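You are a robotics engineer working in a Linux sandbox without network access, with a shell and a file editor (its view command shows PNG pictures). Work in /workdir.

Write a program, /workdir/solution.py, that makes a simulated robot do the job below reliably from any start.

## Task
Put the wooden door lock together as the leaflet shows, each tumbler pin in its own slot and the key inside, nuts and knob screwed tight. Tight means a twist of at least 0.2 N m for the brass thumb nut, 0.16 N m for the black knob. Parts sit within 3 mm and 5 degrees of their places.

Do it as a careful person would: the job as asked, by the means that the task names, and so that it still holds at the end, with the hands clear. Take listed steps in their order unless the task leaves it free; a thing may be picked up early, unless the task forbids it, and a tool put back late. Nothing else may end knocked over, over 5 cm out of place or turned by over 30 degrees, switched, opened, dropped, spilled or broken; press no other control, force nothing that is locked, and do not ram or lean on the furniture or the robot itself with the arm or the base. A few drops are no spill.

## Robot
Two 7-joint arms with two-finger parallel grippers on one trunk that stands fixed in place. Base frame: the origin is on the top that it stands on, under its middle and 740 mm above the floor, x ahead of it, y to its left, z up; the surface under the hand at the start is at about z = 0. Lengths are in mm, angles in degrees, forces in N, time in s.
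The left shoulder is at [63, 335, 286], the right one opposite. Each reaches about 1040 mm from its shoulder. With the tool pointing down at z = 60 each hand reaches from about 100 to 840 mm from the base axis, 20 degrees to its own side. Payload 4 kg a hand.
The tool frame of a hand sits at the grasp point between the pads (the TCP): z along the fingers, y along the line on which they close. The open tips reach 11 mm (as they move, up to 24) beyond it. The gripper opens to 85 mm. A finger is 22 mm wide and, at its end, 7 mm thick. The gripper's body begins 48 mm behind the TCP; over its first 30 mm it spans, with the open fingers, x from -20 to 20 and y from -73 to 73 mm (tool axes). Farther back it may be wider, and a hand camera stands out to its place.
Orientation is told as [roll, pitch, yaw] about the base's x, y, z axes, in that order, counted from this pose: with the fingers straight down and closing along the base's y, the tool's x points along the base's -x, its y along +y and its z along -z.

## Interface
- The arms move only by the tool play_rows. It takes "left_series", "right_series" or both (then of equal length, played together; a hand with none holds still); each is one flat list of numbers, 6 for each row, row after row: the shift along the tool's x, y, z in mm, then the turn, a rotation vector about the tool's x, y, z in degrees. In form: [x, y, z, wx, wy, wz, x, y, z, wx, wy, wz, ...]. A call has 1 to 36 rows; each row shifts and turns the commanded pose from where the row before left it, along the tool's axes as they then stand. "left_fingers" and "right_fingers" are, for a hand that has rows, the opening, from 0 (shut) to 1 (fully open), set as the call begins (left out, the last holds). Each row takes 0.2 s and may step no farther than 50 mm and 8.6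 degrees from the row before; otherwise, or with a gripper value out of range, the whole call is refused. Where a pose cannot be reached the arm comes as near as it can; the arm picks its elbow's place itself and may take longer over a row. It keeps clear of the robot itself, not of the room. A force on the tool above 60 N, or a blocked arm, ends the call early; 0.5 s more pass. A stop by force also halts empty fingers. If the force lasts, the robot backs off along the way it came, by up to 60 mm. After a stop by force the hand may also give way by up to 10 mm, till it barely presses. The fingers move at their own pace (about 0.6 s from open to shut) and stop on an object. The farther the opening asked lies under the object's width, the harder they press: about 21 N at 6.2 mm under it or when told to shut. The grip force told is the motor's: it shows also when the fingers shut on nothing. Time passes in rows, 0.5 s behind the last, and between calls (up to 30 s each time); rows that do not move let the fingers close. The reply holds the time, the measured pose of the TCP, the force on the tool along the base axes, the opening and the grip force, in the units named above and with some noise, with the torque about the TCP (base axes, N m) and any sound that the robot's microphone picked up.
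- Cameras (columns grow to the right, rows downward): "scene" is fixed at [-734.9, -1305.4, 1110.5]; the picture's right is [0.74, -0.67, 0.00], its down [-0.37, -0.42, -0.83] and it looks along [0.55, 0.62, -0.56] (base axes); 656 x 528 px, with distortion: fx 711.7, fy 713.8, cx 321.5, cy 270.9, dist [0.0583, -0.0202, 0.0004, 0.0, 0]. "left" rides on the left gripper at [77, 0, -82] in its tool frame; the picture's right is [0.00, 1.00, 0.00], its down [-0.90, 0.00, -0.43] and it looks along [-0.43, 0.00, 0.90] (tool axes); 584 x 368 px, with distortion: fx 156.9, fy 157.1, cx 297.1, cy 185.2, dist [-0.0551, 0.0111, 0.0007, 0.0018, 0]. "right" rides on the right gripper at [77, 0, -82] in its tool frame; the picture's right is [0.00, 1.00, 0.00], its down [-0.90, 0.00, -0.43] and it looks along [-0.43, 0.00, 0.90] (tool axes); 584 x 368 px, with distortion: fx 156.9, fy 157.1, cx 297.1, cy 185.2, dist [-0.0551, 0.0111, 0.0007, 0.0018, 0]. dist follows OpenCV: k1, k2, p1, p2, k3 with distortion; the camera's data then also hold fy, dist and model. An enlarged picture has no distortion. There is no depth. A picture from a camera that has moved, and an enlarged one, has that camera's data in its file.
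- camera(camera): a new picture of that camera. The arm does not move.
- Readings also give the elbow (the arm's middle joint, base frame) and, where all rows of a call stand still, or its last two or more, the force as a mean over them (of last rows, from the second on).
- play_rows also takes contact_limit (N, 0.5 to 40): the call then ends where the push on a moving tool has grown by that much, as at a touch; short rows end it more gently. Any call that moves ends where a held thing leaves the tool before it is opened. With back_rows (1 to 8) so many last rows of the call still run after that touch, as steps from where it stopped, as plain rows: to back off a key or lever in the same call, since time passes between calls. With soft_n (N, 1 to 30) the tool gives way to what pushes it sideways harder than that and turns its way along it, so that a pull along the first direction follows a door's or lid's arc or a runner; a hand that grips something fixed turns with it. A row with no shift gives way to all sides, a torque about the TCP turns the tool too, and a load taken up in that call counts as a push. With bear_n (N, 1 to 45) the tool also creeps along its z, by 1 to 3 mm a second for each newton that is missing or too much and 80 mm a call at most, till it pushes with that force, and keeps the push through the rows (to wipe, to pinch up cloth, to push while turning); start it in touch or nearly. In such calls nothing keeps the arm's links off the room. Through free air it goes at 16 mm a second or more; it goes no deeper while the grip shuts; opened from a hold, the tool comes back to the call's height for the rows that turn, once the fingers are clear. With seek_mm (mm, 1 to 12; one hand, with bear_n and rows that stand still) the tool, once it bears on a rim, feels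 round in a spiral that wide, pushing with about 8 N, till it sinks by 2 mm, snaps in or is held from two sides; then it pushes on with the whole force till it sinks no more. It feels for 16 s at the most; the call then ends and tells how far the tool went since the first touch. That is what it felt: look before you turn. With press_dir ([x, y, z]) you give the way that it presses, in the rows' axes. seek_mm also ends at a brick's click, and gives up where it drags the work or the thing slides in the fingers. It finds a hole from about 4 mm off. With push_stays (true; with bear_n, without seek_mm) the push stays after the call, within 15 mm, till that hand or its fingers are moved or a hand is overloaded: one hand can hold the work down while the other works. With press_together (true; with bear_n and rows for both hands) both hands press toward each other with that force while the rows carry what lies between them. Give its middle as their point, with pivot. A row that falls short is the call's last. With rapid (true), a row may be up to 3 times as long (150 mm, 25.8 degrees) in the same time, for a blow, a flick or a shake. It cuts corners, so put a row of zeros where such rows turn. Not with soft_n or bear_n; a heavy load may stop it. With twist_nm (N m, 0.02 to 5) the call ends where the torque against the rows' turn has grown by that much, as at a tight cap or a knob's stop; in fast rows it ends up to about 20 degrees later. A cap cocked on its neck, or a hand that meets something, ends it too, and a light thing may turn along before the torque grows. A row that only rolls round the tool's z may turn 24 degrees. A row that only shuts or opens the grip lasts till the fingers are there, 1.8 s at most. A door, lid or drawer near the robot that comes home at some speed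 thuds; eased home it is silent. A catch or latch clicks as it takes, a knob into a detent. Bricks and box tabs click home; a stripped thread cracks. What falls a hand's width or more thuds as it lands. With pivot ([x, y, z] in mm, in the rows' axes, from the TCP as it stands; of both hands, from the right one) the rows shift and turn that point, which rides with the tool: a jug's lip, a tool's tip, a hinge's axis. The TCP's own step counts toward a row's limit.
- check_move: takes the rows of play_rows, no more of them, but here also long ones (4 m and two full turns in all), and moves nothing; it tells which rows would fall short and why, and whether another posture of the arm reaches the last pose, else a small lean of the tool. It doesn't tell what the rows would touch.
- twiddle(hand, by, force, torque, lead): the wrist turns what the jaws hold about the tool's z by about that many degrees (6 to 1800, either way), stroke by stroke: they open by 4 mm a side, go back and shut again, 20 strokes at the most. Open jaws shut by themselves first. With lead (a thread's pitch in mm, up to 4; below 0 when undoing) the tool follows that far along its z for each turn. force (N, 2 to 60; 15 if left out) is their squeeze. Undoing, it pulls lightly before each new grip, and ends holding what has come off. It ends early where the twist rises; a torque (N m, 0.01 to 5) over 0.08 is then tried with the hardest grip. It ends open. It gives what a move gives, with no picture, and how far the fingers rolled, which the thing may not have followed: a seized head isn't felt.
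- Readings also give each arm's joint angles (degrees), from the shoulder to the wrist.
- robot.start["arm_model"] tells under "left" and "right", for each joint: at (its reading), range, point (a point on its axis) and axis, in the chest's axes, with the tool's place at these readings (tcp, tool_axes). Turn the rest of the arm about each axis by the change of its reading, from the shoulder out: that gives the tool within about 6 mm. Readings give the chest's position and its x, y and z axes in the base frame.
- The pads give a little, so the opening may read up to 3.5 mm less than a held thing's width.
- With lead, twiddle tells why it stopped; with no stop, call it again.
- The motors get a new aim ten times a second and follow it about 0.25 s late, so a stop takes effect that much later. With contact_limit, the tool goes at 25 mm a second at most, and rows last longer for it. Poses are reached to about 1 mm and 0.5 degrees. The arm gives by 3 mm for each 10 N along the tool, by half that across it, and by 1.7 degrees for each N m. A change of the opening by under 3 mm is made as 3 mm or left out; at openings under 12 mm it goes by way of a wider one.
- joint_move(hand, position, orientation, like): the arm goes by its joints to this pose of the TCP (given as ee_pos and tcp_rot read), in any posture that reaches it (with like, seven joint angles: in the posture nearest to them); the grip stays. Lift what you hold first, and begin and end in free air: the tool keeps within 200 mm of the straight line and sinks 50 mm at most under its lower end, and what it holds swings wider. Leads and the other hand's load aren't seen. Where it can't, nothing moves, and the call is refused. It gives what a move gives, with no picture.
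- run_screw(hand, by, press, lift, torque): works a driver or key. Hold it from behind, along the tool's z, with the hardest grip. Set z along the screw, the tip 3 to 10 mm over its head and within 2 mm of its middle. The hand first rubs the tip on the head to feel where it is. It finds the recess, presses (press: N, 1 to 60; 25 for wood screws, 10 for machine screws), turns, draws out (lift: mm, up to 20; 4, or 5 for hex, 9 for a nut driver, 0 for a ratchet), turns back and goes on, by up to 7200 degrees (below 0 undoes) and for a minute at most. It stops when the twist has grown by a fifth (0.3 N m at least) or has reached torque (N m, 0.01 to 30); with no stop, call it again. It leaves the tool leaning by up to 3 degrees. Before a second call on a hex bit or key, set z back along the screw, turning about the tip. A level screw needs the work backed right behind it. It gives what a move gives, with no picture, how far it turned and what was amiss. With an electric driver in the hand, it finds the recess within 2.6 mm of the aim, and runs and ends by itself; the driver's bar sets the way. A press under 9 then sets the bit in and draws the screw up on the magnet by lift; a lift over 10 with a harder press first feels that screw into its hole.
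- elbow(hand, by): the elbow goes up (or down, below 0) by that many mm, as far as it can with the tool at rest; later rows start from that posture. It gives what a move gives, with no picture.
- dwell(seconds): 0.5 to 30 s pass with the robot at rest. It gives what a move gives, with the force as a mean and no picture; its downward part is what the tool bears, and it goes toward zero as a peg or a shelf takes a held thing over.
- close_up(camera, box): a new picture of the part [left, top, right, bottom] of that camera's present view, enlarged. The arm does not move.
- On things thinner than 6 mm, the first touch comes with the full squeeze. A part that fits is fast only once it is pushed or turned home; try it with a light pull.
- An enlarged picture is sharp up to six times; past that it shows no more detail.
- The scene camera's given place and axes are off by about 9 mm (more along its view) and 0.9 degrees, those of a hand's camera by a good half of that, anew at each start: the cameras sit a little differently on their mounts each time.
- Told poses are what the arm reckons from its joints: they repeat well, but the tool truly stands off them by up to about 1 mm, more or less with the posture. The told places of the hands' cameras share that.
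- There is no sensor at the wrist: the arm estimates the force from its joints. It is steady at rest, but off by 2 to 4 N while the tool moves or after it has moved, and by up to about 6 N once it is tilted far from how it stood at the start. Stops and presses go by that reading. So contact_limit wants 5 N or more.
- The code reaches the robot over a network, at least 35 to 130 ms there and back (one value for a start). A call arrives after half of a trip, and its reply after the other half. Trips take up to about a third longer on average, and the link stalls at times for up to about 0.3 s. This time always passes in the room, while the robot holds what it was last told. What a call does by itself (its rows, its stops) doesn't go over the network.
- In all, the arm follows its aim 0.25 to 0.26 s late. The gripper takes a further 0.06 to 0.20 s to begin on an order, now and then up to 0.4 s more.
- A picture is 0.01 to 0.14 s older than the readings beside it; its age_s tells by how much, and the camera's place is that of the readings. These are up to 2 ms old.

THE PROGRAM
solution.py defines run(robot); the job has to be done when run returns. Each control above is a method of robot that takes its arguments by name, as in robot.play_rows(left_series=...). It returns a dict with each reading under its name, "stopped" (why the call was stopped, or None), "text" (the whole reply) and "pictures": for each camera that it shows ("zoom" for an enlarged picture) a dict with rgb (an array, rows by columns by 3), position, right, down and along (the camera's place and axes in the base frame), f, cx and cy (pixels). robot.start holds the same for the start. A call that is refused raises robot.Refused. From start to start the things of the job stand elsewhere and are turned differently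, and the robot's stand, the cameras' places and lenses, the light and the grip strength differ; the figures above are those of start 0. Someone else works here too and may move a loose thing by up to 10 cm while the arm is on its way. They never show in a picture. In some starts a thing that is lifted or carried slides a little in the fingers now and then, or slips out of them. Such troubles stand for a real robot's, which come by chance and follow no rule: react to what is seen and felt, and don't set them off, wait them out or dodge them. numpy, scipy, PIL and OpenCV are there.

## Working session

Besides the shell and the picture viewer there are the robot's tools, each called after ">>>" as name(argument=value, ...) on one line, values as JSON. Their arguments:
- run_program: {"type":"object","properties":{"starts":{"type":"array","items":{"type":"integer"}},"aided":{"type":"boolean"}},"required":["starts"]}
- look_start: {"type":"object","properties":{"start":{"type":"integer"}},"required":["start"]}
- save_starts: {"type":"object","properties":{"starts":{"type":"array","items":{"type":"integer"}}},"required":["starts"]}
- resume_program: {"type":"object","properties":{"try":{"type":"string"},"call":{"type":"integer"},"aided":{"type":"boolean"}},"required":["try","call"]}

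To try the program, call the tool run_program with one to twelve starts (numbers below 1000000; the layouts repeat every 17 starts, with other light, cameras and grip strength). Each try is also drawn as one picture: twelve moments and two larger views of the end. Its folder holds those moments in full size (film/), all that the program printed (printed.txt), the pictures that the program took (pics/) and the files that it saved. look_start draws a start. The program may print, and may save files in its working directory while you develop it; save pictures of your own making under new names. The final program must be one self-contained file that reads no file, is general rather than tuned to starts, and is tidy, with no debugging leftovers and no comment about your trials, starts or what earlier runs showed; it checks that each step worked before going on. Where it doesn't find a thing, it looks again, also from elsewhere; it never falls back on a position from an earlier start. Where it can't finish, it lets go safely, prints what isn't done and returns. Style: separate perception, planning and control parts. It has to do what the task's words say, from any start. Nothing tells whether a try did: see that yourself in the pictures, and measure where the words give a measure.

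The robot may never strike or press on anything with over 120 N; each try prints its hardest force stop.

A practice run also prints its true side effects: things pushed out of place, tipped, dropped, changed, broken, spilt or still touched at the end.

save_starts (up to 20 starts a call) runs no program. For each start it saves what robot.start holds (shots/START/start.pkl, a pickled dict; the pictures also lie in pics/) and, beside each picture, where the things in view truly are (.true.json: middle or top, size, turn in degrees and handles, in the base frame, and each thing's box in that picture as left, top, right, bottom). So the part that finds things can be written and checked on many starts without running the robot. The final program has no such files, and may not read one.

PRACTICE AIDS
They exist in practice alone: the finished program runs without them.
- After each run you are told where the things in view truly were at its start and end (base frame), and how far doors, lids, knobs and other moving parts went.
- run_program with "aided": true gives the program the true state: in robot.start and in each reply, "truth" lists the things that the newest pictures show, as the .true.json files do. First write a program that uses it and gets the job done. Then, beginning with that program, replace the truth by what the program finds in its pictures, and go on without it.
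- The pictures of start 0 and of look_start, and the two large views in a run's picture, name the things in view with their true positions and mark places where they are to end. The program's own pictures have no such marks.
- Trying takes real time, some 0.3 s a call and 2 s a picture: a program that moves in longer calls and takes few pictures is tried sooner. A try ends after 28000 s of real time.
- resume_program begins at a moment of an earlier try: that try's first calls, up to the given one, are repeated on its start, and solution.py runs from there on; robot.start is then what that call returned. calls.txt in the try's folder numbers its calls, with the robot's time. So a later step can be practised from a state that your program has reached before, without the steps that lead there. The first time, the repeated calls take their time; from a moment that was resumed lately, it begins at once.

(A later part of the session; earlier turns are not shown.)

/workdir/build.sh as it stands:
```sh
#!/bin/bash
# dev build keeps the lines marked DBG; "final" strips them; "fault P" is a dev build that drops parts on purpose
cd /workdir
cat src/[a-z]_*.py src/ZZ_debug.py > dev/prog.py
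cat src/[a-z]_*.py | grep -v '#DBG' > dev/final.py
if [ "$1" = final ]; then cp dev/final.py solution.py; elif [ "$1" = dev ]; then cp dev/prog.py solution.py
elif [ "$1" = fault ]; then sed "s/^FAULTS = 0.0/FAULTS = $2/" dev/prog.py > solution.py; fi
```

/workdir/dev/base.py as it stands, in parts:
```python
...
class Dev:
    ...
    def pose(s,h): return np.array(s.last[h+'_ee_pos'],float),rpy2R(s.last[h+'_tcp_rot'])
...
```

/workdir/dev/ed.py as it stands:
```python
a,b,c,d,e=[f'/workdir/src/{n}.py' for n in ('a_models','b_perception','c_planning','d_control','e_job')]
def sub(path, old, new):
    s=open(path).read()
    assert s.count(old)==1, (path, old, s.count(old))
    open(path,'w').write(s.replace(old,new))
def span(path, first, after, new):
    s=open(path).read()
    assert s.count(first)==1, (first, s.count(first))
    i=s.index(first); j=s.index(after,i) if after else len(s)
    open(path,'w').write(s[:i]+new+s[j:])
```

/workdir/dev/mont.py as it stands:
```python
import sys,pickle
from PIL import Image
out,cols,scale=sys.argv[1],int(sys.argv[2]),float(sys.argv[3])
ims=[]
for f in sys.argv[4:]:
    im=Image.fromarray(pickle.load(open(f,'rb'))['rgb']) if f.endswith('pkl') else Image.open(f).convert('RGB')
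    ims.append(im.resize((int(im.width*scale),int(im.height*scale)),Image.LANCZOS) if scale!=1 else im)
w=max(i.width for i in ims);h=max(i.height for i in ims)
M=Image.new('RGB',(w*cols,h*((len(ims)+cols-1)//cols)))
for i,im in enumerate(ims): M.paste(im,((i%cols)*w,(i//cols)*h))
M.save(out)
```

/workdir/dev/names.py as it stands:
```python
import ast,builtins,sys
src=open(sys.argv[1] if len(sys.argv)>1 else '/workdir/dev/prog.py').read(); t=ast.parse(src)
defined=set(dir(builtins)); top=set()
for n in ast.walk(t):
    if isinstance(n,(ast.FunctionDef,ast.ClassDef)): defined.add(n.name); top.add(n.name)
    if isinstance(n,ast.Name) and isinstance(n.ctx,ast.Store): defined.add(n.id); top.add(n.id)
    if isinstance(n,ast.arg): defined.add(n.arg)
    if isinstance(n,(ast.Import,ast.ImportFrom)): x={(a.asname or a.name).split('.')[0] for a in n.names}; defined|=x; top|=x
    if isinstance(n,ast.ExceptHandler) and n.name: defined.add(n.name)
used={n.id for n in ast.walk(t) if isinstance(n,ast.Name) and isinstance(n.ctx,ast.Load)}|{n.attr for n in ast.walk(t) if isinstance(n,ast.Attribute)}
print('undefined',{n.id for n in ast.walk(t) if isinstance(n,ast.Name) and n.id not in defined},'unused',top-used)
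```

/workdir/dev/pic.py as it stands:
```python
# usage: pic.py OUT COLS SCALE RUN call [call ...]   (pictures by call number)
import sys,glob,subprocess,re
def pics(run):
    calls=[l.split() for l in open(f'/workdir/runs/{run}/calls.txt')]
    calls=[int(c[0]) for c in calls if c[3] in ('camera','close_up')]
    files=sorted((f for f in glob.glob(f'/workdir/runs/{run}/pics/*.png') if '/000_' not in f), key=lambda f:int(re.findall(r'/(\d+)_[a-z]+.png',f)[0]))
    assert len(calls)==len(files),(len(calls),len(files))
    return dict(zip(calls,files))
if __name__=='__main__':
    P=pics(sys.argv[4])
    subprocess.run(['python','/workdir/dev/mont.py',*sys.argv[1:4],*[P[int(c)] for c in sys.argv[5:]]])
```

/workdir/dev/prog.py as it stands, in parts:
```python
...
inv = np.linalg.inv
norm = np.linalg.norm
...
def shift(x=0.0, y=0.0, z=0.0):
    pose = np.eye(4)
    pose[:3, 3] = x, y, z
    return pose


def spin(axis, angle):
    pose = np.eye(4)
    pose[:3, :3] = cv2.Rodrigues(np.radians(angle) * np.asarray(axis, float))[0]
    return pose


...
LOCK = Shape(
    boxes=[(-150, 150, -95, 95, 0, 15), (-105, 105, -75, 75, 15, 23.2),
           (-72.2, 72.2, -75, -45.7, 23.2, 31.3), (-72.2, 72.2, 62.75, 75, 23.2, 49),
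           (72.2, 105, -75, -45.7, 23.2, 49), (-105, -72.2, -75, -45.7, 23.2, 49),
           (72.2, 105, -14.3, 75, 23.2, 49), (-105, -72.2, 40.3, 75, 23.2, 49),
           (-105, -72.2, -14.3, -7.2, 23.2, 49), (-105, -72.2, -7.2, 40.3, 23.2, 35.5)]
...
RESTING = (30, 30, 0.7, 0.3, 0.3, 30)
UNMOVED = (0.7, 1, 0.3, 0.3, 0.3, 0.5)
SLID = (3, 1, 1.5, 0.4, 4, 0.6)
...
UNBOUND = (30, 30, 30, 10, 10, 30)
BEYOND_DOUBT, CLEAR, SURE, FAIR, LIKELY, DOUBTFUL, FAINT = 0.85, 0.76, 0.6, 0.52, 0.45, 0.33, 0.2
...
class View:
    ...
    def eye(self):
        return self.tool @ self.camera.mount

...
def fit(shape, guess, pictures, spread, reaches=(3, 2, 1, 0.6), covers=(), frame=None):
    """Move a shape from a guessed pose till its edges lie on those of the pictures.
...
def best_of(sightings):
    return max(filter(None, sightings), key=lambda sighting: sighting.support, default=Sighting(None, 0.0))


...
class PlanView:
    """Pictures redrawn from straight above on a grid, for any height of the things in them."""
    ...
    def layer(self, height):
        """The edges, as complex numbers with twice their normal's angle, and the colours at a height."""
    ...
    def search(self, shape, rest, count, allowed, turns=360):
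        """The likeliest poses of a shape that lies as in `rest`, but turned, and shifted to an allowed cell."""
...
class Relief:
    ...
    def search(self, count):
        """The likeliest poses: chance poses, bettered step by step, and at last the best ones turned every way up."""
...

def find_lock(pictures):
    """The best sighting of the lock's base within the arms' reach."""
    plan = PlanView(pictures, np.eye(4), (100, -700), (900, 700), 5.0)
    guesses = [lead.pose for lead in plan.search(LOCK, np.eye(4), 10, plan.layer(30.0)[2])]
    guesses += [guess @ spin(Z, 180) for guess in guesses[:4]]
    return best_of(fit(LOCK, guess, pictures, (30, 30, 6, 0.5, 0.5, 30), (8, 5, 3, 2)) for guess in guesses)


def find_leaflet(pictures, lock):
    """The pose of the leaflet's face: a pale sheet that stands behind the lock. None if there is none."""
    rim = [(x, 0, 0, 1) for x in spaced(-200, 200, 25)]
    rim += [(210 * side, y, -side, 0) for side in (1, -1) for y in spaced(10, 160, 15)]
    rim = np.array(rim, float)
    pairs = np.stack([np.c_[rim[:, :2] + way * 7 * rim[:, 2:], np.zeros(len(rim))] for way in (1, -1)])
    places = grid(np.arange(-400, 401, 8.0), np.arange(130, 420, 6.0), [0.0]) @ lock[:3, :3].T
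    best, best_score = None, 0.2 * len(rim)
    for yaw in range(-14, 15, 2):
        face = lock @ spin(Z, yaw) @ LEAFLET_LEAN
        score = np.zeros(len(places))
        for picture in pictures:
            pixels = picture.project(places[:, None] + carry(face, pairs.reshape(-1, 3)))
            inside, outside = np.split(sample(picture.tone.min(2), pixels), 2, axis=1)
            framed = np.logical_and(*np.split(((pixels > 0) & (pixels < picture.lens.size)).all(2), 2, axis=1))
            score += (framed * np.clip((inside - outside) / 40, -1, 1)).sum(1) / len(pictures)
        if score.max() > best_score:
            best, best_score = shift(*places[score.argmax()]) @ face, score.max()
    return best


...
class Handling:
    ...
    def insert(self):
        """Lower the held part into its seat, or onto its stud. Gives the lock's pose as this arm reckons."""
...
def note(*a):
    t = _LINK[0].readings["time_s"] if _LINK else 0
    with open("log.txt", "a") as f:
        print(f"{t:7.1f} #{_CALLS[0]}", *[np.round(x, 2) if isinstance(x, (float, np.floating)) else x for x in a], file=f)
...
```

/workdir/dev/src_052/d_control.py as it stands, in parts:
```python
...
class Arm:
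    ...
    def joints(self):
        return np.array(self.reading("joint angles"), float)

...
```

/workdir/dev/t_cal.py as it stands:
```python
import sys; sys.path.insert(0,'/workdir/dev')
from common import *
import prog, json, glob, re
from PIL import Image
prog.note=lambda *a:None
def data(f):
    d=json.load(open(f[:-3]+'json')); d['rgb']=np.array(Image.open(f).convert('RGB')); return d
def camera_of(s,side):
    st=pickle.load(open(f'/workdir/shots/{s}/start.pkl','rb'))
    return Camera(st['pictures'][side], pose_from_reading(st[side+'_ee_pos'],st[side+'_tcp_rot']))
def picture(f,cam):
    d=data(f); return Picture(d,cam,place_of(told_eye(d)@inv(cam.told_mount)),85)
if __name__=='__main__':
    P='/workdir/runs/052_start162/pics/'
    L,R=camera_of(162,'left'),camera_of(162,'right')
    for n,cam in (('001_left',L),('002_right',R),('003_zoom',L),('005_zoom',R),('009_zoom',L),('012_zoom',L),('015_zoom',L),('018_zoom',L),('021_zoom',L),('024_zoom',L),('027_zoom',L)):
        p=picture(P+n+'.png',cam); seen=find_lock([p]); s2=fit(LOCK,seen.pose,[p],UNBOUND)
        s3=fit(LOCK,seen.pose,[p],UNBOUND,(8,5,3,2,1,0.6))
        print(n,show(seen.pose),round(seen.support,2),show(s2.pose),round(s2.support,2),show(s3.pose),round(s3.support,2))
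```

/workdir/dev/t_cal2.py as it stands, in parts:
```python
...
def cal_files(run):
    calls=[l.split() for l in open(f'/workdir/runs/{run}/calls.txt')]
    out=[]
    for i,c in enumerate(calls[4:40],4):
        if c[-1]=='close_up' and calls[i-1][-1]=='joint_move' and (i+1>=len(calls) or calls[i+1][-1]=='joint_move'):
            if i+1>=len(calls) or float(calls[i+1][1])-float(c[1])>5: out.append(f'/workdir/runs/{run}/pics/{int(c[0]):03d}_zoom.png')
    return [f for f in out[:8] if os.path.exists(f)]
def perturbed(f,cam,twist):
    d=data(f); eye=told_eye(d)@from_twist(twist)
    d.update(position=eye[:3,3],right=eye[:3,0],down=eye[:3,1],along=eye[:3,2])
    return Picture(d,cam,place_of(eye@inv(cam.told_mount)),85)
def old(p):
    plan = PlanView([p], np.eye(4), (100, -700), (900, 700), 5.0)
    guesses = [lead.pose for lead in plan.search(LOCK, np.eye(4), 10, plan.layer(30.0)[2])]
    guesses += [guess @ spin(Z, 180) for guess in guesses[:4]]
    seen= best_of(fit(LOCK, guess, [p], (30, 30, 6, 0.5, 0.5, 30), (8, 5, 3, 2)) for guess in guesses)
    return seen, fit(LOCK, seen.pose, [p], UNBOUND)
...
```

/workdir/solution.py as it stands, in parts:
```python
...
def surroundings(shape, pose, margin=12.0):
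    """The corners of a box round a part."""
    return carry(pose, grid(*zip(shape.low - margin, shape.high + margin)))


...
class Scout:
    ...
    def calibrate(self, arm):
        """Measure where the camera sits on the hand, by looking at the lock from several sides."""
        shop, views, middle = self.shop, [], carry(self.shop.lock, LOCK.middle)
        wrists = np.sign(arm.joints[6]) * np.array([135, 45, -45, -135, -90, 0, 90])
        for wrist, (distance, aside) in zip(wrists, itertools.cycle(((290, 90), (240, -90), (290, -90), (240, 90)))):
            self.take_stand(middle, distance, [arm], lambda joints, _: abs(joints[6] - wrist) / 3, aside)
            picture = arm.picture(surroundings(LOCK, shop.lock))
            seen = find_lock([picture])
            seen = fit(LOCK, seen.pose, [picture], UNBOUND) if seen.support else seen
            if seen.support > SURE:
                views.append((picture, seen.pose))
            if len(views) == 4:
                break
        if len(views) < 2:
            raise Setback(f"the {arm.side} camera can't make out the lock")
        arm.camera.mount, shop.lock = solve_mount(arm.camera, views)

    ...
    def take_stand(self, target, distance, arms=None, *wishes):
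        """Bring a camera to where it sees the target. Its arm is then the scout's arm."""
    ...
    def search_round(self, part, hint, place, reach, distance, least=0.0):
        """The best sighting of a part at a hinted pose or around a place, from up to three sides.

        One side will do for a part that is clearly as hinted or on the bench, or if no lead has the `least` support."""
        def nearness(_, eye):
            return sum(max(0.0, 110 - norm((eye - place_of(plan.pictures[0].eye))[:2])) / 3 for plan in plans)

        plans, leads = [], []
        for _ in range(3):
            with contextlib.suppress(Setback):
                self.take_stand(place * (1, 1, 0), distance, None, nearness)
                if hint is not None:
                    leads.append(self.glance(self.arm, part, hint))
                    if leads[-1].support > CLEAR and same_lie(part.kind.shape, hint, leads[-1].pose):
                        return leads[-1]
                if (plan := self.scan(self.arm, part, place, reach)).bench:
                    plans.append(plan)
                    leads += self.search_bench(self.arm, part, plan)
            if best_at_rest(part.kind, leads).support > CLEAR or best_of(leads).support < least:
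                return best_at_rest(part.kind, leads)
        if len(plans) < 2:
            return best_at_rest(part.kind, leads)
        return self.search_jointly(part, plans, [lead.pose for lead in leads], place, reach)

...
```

```bash
cd /workdir; python - <<'EOF'
import sys; sys.path.insert(0,'dev')
from ed import *
span(b,'def find_lock(pictures):','def find_leaflet','''def find_lock(pictures):
    """The best sighting of the lock's base within the arms' reach.

    To a camera that sits nearer or farther than told, the bench seems to be at another height."""
    sightings = []
    for height in (0, -11, 11, -22, 22):
        plan = PlanView(pictures, shift(0, 0, height), (100, -700), (900, 700), 5.0)
        guesses = [lead.pose for lead in plan.search(LOCK, np.eye(4), 10, plan.layer(30.0)[2])]
        guesses += [guess @ spin(Z, 180) for guess in guesses[:4]]
        sightings += [fit(LOCK, guess, pictures, STANDING, (8, 5, 3, 2)) for guess in guesses]
        if best_of(sightings).support > SURE:
            break
    return best_of(sightings)


''')
sub(b,'''UNMOVED = (0.7''','''STANDING = (30, 30, 6, 0.5, 0.5, 30)
UNMOVED = (0.7''')
EOF
./build.sh
cat > dev/t_cal3.py <<'EOF'
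import sys; sys.path.insert(0,'/workdir/dev')
from t_cal2 import *
rng=np.random.default_rng(int(sys.argv[1]))
for s in map(int,sys.argv[2:]):
    cam=camera_of(s,'left')
    for f in cal_files(f'052_start{s}'):
        p0=perturbed(f,cam,np.zeros(6)); ref=fit(LOCK,find_lock([p0]).pose,[p0],UNBOUND); rel=inv(p0.eye)@ref.pose
        for k in range(2):
            tw=np.r_[rng.normal(size=2)*6,rng.uniform(-22,22),rng.normal(size=3)*1.0]
            p=perturbed(f,cam,tw); t=time.time(); a=find_lock([p]); b=fit(LOCK,a.pose,[p],UNBOUND); t=time.time()-t
            o=old(p)[1]
            err=inv(rel)@inv(p.eye)@b.pose
            print(s,f[-12:-9],np.round(tw,1),f'z{b.pose[2,3]:6.1f} old {o.support:.2f} new {b.support:.2f} ref {ref.support:.2f} err {norm(err[:3,3]):.1f} {t:.0f}s',flush=True)
EOF
OMP_NUM_THREADS=1 timeout 560 python dev/t_cal3.py 1 162 152 153 157 158 159 > /tmp/c1.txt & OMP_NUM_THREADS=1 timeout 560 python dev/t_cal3.py 2 154 155 156 160 161 163 > /tmp/c2.txt; wait; cat /tmp/c1.txt /tmp/c2.txt
```

```text
162 009 [  2.1   4.9 -15.7  -1.3   0.9   0.4] z   7.9 old 0.88 new 0.88 ref 0.88 err 0.0 5s
162 009 [-3.2  3.5  2.2  0.3  0.   0.5] z -11.5 old 0.88 new 0.88 ref 0.88 err 0.0 5s
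162 015 [-4.4 -1.  -8.7  0.6  0.  -0.3] z  -4.8 old 0.91 new 0.91 ref 0.91 err 0.0 5s
162 015 [-4.7 -1.5 11.  -0.3  1.3  1. ] z -24.7 old 0.38 new 0.91 ref 0.91 err 0.0 17s
152 009 [-16.3 -11.3   1.8  -0.4   0.2   0.2] z -10.1 old 0.87 new 0.87 ref 0.87 err 0.0 5s
152 009 [12.7 -6.7 12.2  2.   0.6  0.7] z -18.0 old 0.31 new 0.87 ref 0.87 err 0.0 9s
152 018 [ -3.1  -9.9 -19.3   0.1  -1.2  -0.7] z   5.9 old 0.90 new 0.90 ref 0.90 err 0.0 4s
152 018 [-0.4 -5.7  0.4  0.1  0.  -0.5] z  -8.0 old 0.90 new 0.90 ref 0.90 err 0.0 4s
153 009 [ 3.6  5.3 12.6 -0.8  0.7 -0.5] z  -4.2 old 0.82 new 0.82 ref 0.82 err 0.0 5s
153 009 [ 5.3 -6.4 15.9 -0.  -1.2 -0.3] z -16.6 old 0.34 new 0.82 ref 0.82 err 0.0 10s
153 018 [ 0.3  1.6  9.7 -1.1  0.2 -0.5] z  -9.5 old 0.86 new 0.86 ref 0.86 err 0.0 5s
153 018 [ 1.4  4.6 20.4  0.3  1.2 -0.3] z -17.7 old 0.35 new 0.86 ref 0.86 err 0.0 9s
153 022 [ -4.9   4.5 -20.9   0.9  -0.3  -1.5] z  22.9 old 0.36 new 0.86 ref 0.86 err 0.0 16s
153 022 [ -0.7  -2.7 -11.2   0.2  -1.6  -1.2] z  10.2 old 0.86 new 0.86 ref 0.86 err 0.0 5s
157 013 [  5.3   4.1 -14.8  -0.    0.4   0.5] z   5.6 old 0.93 new 0.93 ref 0.93 err 0.0 5s
157 013 [  5.3   1.5 -21.7  -0.3   1.1  -2.3] z  12.0 old 0.44 new 0.93 ref 0.93 err 0.0 14s
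157 022 [-0.8  0.2  9.9  0.3 -0.7  0.9] z -16.3 old 0.87 new 0.87 ref 0.87 err 0.0 5s
157 022 [-0.8  4.  -7.   0.4 -0.9 -1.5] z  -1.4 old 0.87 new 0.87 ref 0.87 err 0.0 5s
158 013 [ 10.5  -0.7 -18.8   0.1  -0.2   0.9] z  12.8 old 0.83 new 0.83 ref 0.83 err 0.0 4s
158 013 [ 0.2  0.1 -3.5  0.5 -1.   0.7] z   0.5 old 0.83 new 0.83 ref 0.83 err 0.0 4s
158 016 [ 9.1 -9.1 -5.9  0.6  2.5 -1. ] z  -5.7 old 0.87 new 0.87 ref 0.87 err 0.0 5s
158 016 [-7.5  3.5 -8.2 -0.5 -0.3  0.5] z   6.1 old 0.87 new 0.87 ref 0.87 err 0.0 5s
159 013 [-2.4  1.7 11.4 -0.8 -0.3 -1. ] z -10.9 old 0.38 new 0.85 ref 0.85 err 0.0 8s
159 013 [ 0.  -6.7 -0.5  1.5 -0.1 -0.1] z  -6.8 old 0.85 new 0.85 ref 0.85 err 0.0 4s
159 016 [ 3.1 -2.5 11.8  0.4  0.3 -1.2] z -15.2 old 0.44 new 0.86 ref 0.86 err 0.0 10s
159 016 [ 5.  -3.5 15.3 -0.9 -0.4  1.6] z -18.7 old 0.34 new 0.86 ref 0.86 err 0.0 10s
154 009 [ 1.1 -3.1 13.8 -2.4  1.8  1.1] z  -5.7 old 0.92 new 0.92 ref 0.92 err 0.0 5s
154 009 [-2.   4.6 -9.9 -0.6  1.  -0.3] z  11.2 old 0.92 new 0.92 ref 0.92 err 0.0 5s
154 018 [-2.  -4.8 -3.4 -0.1  0.5 -0.6] z   3.8 old 0.92 new 0.92 ref 0.92 err 0.0 4s
154 018 [ 0.8 -5.4 -6.8  0.2  0.3  0.4] z   6.8 old 0.92 new 0.92 ref 0.92 err 0.0 5s
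154 022 [-6.1  4.7 -1.3 -1.6 -1.7 -1.5] z   7.6 old 0.84 new 0.84 ref 0.84 err 0.0 5s
154 022 [5.  0.8 7.9 0.7 0.2 0.3] z  -0.7 old 0.84 new 0.84 ref 0.84 err 0.0 5s
155 009 [-1.   5.2 15.9 -0.4  0.2  1.8] z -16.5 old 0.32 new 0.87 ref 0.88 err 0.1 10s
155 009 [-4.6 -6.5  8.5  1.  -0.2  1.3] z -17.1 old 0.37 new 0.88 ref 0.88 err 0.0 9s
155 018 [-11.2   6.8   8.9  -1.4   0.2   1.2] z  -9.3 old 0.84 new 0.84 ref 0.84 err 0.0 4s
155 018 [ 0.5  6.   4.1  0.3 -0.3 -0.8] z  -8.9 old 0.84 new 0.84 ref 0.84 err 0.0 4s
156 009 [ 3.9 -1.2  4.6 -1.8 -0.1  0.6] z   0.2 old 0.90 new 0.90 ref 0.90 err 0.0 5s
156 009 [-6.4 -9.2 -0.5  1.2  0.1  1.5] z  -0.1 old 0.90 new 0.90 ref 0.90 err 0.0 5s
156 018 [-0.1 -4.5  5.2 -0.1 -1.3 -0.9] z  -5.6 old 0.92 new 0.92 ref 0.92 err 0.0 5s
156 018 [ 10.6   2.1 -20.2  -0.3  -0.7   0.9] z  22.1 old 0.40 new 0.92 ref 0.92 err 0.0 14s
160 009 [ -0.6  -4.6 -21.6  -0.9   0.2   1.1] z  20.8 old 0.38 new 0.82 ref 0.82 err 0.0 16s
160 009 [ -5.    8.6 -19.8   0.2  -0.8  -0.2] z  25.2 old 0.34 new 0.82 ref 0.82 err 0.0 15s
160 018 [  0.3  -2.6 -12.8  -0.7  -0.8  -1.6] z  16.2 old 0.90 new 0.90 ref 0.90 err 0.0 14s
160 018 [-1.6  2.4 20.3  0.6  2.5  0.3] z  -5.8 old 0.90 new 0.90 ref 0.90 err 0.0 5s
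160 022 [ -2.7  11.2 -13.9   1.   -1.    0.4] z  14.8 old 0.40 new 0.95 ref 0.95 err 0.0 14s
160 022 [-11.8   5.4 -19.7  -1.    1.7   0.8] z  23.0 old 0.38 new 0.95 ref 0.95 err 0.0 15s
161 014 [ 0.3 -4.5 -5.  -0.2  0.7  0.8] z   0.4 old 0.91 new 0.91 ref 0.91 err 0.0 4s
161 014 [-4.  -3.3 -4.1 -1.3 -0.6 -0.1] z   3.9 old 0.91 new 0.91 ref 0.91 err 0.0 4s
161 017 [  4.1   7.9 -13.5   0.6  -0.4   2.1] z  13.4 old 0.85 new 0.85 ref 0.85 err 0.0 5s
161 017 [-0.3  3.   7.5 -0.8  0.2 -0.4] z  -5.6 old 0.85 new 0.85 ref 0.85 err 0.0 5s
163 009 [ 2.1 -9.4 20.6 -0.9  1.7 -0.3] z -23.4 old 0.35 new 0.90 ref 0.90 err 0.0 10s
163 009 [  6.6  -8.4 -18.2  -0.9  -0.5   0. ] z   8.6 old 0.90 new 0.90 ref 0.90 err 0.0 5s
```

```bash
cd /workdir; python - <<'EOF'
import sys; sys.path.insert(0,'dev')
from ed import *
sub(e,'''            self.take_stand(middle, distance, [arm], lambda joints, _: abs(joints[6] - wrist) / 3, aside)
            picture = arm.picture(surroundings(LOCK, shop.lock))
            seen = find_lock([picture])
            seen = fit(LOCK, seen.pose, [picture], UNBOUND) if seen.support else seen
            note("view", seen.support)  #DBG
            if seen.support > SURE:
                views.append((picture, seen.pose))
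''','''            with contextlib.suppress(Setback):
                self.take_stand(middle, distance, [arm], lambda joints, _: abs(joints[6] - wrist) / 3, aside)
                picture = arm.picture(surroundings(LOCK, shop.lock, 25))
                seen = find_lock([picture])
                seen = fit(LOCK, seen.pose, [picture], UNBOUND) if seen.support else seen
                note("view", seen.support)  #DBG
                if seen.support > SURE:
                    views.append((picture, seen.pose))
''')
EOF
./build.sh final; python dev/names.py solution.py; grep -nE 'DBG|note\(|keep\(|inject|truth|pickle|open\(' solution.py; awk 'length>120' solution.py; python -c "import ast;ast.parse(open('/workdir/solution.py').read())"; diff dev/final_052.py solution.py; cat src/d_control.py
```

```text
undefined set() unused {'run', '_'}
414a415
> STANDING = (30, 30, 6, 0.5, 0.5, 30)
1038,1042c1039,1050
<     """The best sighting of the lock's base within the arms' reach."""
<     plan = PlanView(pictures, np.eye(4), (100, -700), (900, 700), 5.0)
<     guesses = [lead.pose for lead in plan.search(LOCK, np.eye(4), 10, plan.layer(30.0)[2])]
<     guesses += [guess @ spin(Z, 180) for guess in guesses[:4]]
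<     return best_of(fit(LOCK, guess, pictures, (30, 30, 6, 0.5, 0.5, 30), (8, 5, 3, 2)) for guess in guesses)
---
>     """The best sighting of the lock's base within the arms' reach.
> 
>     To a camera that sits nearer or farther than told, the bench seems to be at another height."""
>     sightings = []
>     for height in (0, -11, 11, -22, 22):
>         plan = PlanView(pictures, shift(0, 0, height), (100, -700), (900, 700), 5.0)
>         guesses = [lead.pose for lead in plan.search(LOCK, np.eye(4), 10, plan.layer(30.0)[2])]
>         guesses += [guess @ spin(Z, 180) for guess in guesses[:4]]
>         sightings += [fit(LOCK, guess, pictures, STANDING, (8, 5, 3, 2)) for guess in guesses]
>         if best_of(sightings).support > SURE:
>             break
>     return best_of(sightings)
2023,2028c2031,2037
<             self.take_stand(middle, distance, [arm], lambda joints, _: abs(joints[6] - wrist) / 3, aside)
<             picture = arm.picture(surroundings(LOCK, shop.lock))
<             seen = find_lock([picture])
<             seen = fit(LOCK, seen.pose, [picture], UNBOUND) if seen.support else seen
<             if seen.support > SURE:
<                 views.append((picture, seen.pose))
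---
>             with contextlib.suppress(Setback):
>                 self.take_stand(middle, distance, [arm], lambda joints, _: abs(joints[6] - wrist) / 3, aside)
>                 picture = arm.picture(surroundings(LOCK, shop.lock, 25))
>                 seen = find_lock([picture])
>                 seen = fit(LOCK, seen.pose, [picture], UNBOUND) if seen.support else seen
>                 if seen.support > SURE:
>                     views.append((picture, seen.pose))


# ======================================================================================
# Control
# ======================================================================================

class Setback(Exception):
    """A step went wrong in a way that another try may mend."""


class Refusal(Setback):
    """The robot didn't take an order, and nothing has moved."""


# The numeric libraries raise the last two on a picture or a plan that gives them nothing to work on.
TROUBLES = (Setback, ValueError, cv2.error)


def pose_from_reading(position, angles):
    pose = shift(*position)
    pose[:3, :3] = Rotation.from_euler("xyz", angles, degrees=True).as_matrix() @ TOOL_DOWN[:3, :3]
    return pose


class Link:
    """The robot's controls, with its newest readings."""

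    def __init__(self, robot):
        self.robot, self.readings = robot, dict(robot.start)

    def call(self, control, **arguments):
        try:
            reply = getattr(self.robot, control)(**arguments)
        except self.robot.Refused as reason:
            raise Refusal(f"{control} was refused: {reason}") from reason
        self.readings.update(reply)
        heard(control, reply)  #DBG
        return reply


class Arm:
    """Moves one arm and its fingers, and takes its pictures.

    Rows count from the pose last commanded, which `aim` keeps; `tool` is the measured pose."""

    def __init__(self, link, side):
        self.link, self.side = link, side
        self.kinematics = Kinematics(link.readings, side)
        self.camera = Camera(link.robot.start["pictures"][side], self.tool)
        self.aim = self.tool

    def reading(self, name):
        return self.link.readings[f"{self.side}_{name}"]

    @property
    def tool(self):
        return pose_from_reading(self.reading("ee_pos"), self.reading("tcp_rot"))

    @property
    def joints(self):
        return np.array(self.reading("joint angles"), float)

    @property
    def opening(self):
        return float(np.clip(self.reading("grip_width"), 0, 85))

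    def picture(self, points=None):
        """The full view, or a close-up of the points."""
        if points is None:
            data = self.link.call("camera", camera=self.side)["pictures"][self.side]
        else:
            box = self.camera.box_around(self.tool, points)
            data = self.link.call("close_up", camera=self.side, box=box)["pictures"]["zoom"]
        return Picture(data, self.camera, place_of(self.tool), self.opening)

    def swing_to(self, joints, tool=None):
        """Go by the joints to a posture. Tells whether the robot took the order."""
        tool = self.kinematics.forward(joints) if tool is None else tool
        angles = Rotation.from_matrix((tool @ TOOL_DOWN)[:3, :3]).as_euler("xyz", degrees=True)
        try:
            reply = self.link.call("joint_move", hand=self.side, position=place_of(tool).tolist(),
                                   orientation=angles.tolist(), like=joints.tolist())
        except Refusal:
            note("  REFUSED", self.joints, joints, sys.exc_info()[1])  #DBG
            return False
        self.aim = self.tool if reply["stopped"] else tool
        if reply["stopped"]:
            raise Setback(f"the {self.side} arm was stopped: {reply['stopped']}")
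        return True

    def play(self, poses, opening=None, **limits):
        """Pass through the poses, a row for each. Gives the reason of a stop, or None."""
        if opening is not None:
            limits[f"{self.side}_fingers"] = float(np.clip(opening / 85, 0, 1))
        for first in range(0, len(poses), 36):
            chunk = [self.aim] + poses[first:first + 36]
            rows = [to_twist(inv(a) @ b) for a, b in zip(chunk, chunk[1:])]
            reply = self.link.call("play_rows", **{f"{self.side}_series": np.round(rows, 4).ravel().tolist()}, **limits)
            self.aim = chunk[-1]
            if reply["stopped"] or limits.get("twist_nm"): note("  play", self.side, reply["stopped"], self.reading("wrist_force"), self.reading("ft_torque"), self.opening)  #DBG
            if reply["stopped"]:
                self.aim = self.tool
                if "on the row's line" in reply["stopped"]:
                    line = np.concatenate([between(a, b, 0.1, 0.1) for a, b in zip(chunk, chunk[1:])])
                    self.aim = line[norm(line[:, :3, 3] - place_of(self.tool), axis=1).argmin()]
                return reply["stopped"]
        return None

    def move(self, target, step=40.0):
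        """Go straight to a pose through free air, and settle there. An arm stretched far is given time."""
        for _ in range(4):
            stopped = self.play(between(self.aim, target, step) + [target])
            if not stopped:
                return
            if "blocked" not in stopped or self.kinematics.stretch(self.tool) < FAR_STRETCH:
                break
        raise Setback(f"the {self.side} arm was stopped: {stopped}")

    def home_in(self, target):
        """Like move, but by the readings, should the commanded pose have been lost track of."""
        self.move(target)
        if norm(place_of(self.tool) - place_of(target)) > 1.3:
            note("  home_in", show(inv(target) @ self.tool))  #DBG
            self.aim = self.tool
            self.move(target)

    def feel(self, target, step=5.0, force=6.0):
        """Go slowly towards a pose. Tells whether something was in the way."""
        stopped = self.play(between(self.aim, target, step) + [target], contact_limit=force)
        if stopped and "left the tool" in stopped:
            raise Setback(f"the {self.side} hand has lost what it held")
        return bool(stopped)

    def seek(self, width=3.0, force=8.0):
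        """Bear down on a rim and feel round till what is held sinks in."""
        reply = self.link.call("play_rows", **{f"{self.side}_series": [0.0] * 12}, bear_n=force, seek_mm=width,
                               press_dir=(-self.aim[2, :3]).tolist())
        note("  seek", reply["stopped"], show(shift(*place_of(self.tool) - place_of(self.aim))), self.reading("wrist_force"), [l for l in reply["text"].split("\n") if ":" not in l[:22] or "seek" in l][:3])  #DBG
        self.aim = self.tool

    def set_fingers(self, opening):
        self.play([self.aim], opening)

    def open_wide(self):
        if self.opening < 80:
            self.set_fingers(85)

    def holds(self, width):
        return -5.0 < self.opening - width < 2.0

    def turn(self, point, angle, sink=0.0, **limits):
        """Turn clockwise about the upright through a point, sinking meanwhile.

        The rows are short, since the arm swings its elbow out where the wrist alone can't keep up.
        Gives how far the tool turned, and the reason of a stop or None."""
        start = self.aim
        if lean(start) < 0.05 and norm(place_of(start)[:2] - point[:2]) < 0.05:
            shares = spaced(0, 1, 12 / abs(angle))[1:]
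            stopped = self.play([start @ shift(0, 0, sink * k) @ spin(Z, angle * k) for k in shares], **limits)
        else:
            shares = spaced(0, 1, 7 / abs(angle))[1:]
            stopped = self.play([lifted(about(point, -angle * k) @ start, -sink * k) for k in shares], **limits)
        if stopped and "on something outside" in stopped:
            raise Setback(f"the {self.side} arm was stopped: {stopped}")
        return angle / 2 + wrap(heading(start @ inv(self.tool)) - angle / 2), stopped

    def twist_about(self, point):
        """The twist in N m that the tool feels against a clockwise turn about the upright through a point."""
        lever = (place_of(self.tool) - point) / 1000
        return self.reading("ft_torque")[2] + np.cross(lever, self.reading("wrist_force"))[2]


class Screwing:
    """Turns a held part down its stud in strokes, till it stands still and is measured to be tight.

    Each move leaves the torque reading off by about half of a tight part's twist. So a stop by torque
    is only a hint, and the twist is gauged over many short moves, and several times running.
    `point` is the part's seat, `height` how far it is reckoned to be above it, and `angle` how far
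    the hand is turned clockwise from the middle of its sweep."""

    STOP, FIRM, SAFETY, PRISED = 0.26, 0.18, 1.25, 0.2
    GAUGE_STEPS, GAUGE_STEP, PEAK_STEPS = 12, 4.0, 4

    def __init__(self, arm, transfer, point, height):
        self.arm, self.transfer, self.point, self.height = arm, transfer, point, height
        self.thread, (self.back, self.forth) = transfer.seat.thread, transfer.put.sweep
        self.midway = shift(*point) @ spin(Z, heading(transfer.put.pose)) @ transfer.put.hold
        self.angle = 0.0

    def carry_out(self):
        """Gives the twist that the part bears in the end."""
        twists = []
        while len(twists) < 6 and (len(twists) < 3 or np.mean(twists) < self.SAFETY * self.thread.twist):
            if self.height < -3 * self.thread.pitch:
                raise Setback(f"the {self.transfer.part.kind.name} turns without getting tight")
            if twists or self.stroke() or self.height < 0:
                twist = self.gauge()
                twists = [] if twist is None else twists + [twist]
            if not twists:
                self.regrip()
        return float(np.mean(twists))

    def stroke(self):
        """Turn to the end of the sweep. Tells whether the hand was stopped on the way."""
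        sink = np.clip(self.height, 0, self.thread.pitch * (self.forth - self.angle) / 360)
        turned, stopped = self.arm.turn(self.point, self.forth - self.angle, sink, twist_nm=self.STOP)
        self.angle += turned
        self.height -= self.thread.pitch * turned / 360
        note("stroke", round(turned), bool(stopped), self.height)  #DBG
        return bool(stopped)

    def go_back(self):
        """Let go, and return to the start of the sweep."""
        arm = self.arm
        arm.set_fingers(self.transfer.put.opening)
        arm.home_in(lifted(about(self.point, -self.angle) @ self.midway, max(self.height, 0)))
        arm.turn(self.point, -self.back - self.angle)
        self.angle = -self.back

    def regrip(self):
        self.go_back()
        self.arm.set_fingers(0)
        if not self.arm.holds(self.transfer.width):
            raise Setback(f"the {self.transfer.part.kind.name} is off its stud")

    def felt(self):
        """The twists that the hand feels as it turns on in short steps, and the fingers' openings meanwhile."""
        readings = []
        for _ in range(self.GAUGE_STEPS):
            self.angle += self.arm.turn(self.point, self.GAUGE_STEP)[0]
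            readings.append((self.arm.twist_about(self.point), self.arm.opening))
        note("   widths", np.array(readings)[:, 1], self.arm.joints.round())  #DBG
        note("   felt", np.array(readings)[:, 0], self.arm.reading("gripper_force"), lean(self.arm.aim))  #DBG
        return np.transpose(readings)

    def idle(self):
        """The twist that the hand feels in such steps with the fingers open."""
        twists = []
        for _ in range(2):
            self.go_back()
            twists.append(self.felt()[0])
        return np.mean(twists)

    def gauge(self):
        """The twist that the part bears without turning, or None if it turns on.

        On a tight part the fingers slip from facet to facet. Each corner prises them apart, and the twist peaks."""
        idle = self.idle
        self.regrip()
        twists, openings = self.felt()
        peak = np.convolve(twists - idle, np.ones(self.PEAK_STEPS), "valid").max() / self.PEAK_STEPS
        note("GAUGE %.3f" % (twists.mean() - idle), self.transfer.part.kind.name, self.height, true_yaw(self), "peak %.3f" % peak)  #DBG
        if (openings - np.minimum.accumulate(openings)).max() > self.PRISED or twists.mean() - idle > self.FIRM:
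            return peak
        self.height -= self.thread.pitch * self.GAUGE_STEPS * self.GAUGE_STEP / 360
        return None


def between(start, end, step, turn=8.0):
    """Poses along the straight way from start, which is left out, to end."""
    twist = to_twist(inv(start) @ end)
    count = int(max(1, np.ceil(norm(twist[:3]) / step), np.ceil(norm(twist[3:]) / turn)))
    return [start @ from_twist(twist * (i + 1) / count) for i in range(count)]
```

```bash
cd /workdir; cat dev/review.py; OMP_NUM_THREADS=1 python dev/review.py /tmp/rev.png 052_start152 052_start153 052_start154 052_start155 052_start156 052_start157 052_start158 052_start159 052_start160 052_start161 052_start163; df -h /workdir | tail -1
```

```text
# usage: review.py OUT RUN...   the lock close-up of the last review (7 close-ups running) before the board goes on
import sys,subprocess; sys.path.insert(0,'/workdir/dev')
from pic import pics
out=[]
for run in sys.argv[2:]:
    C=[l.split() for l in open(f'/workdir/runs/{run}/calls.txt')]; P=pics(run)
    runs=[];i=0
    while i<len(C):
        j=i
        while j<len(C) and C[j][3]=='close_up': j+=1
        if j-i==7 and int(C[i][0])>150: runs.append(int(C[i][0]))
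        i=max(j,i+1)
    print(run,runs); out.append(P[runs[0]])
subprocess.run(['python','/workdir/dev/mont.py',sys.argv[1],'2','1',*out])
052_start152 [251]
052_start153 [204]
052_start154 [229]
052_start155 [377]
052_start156 [201]
052_start157 [226]
052_start158 [212]
052_start159 [222]
052_start160 [225]
052_start161 [390]
052_start163 [222, 246, 261]
/dev/vda        252G   20G   62G  25% /
```

```bash
cd /workdir; sed -i 's/surroundings(LOCK, shop.lock, 25))/surroundings(LOCK, shop.lock))/' src/e_job.py; ./build.sh final; python dev/names.py solution.py; diff dev/final_052.py solution.py | grep -c '^[<>]'; cp solution.py dev/final_053.py; rm -rf dev/src_053; cp -r src dev/src_053
```

```text
undefined set() unused {'_', 'run'}
31
```

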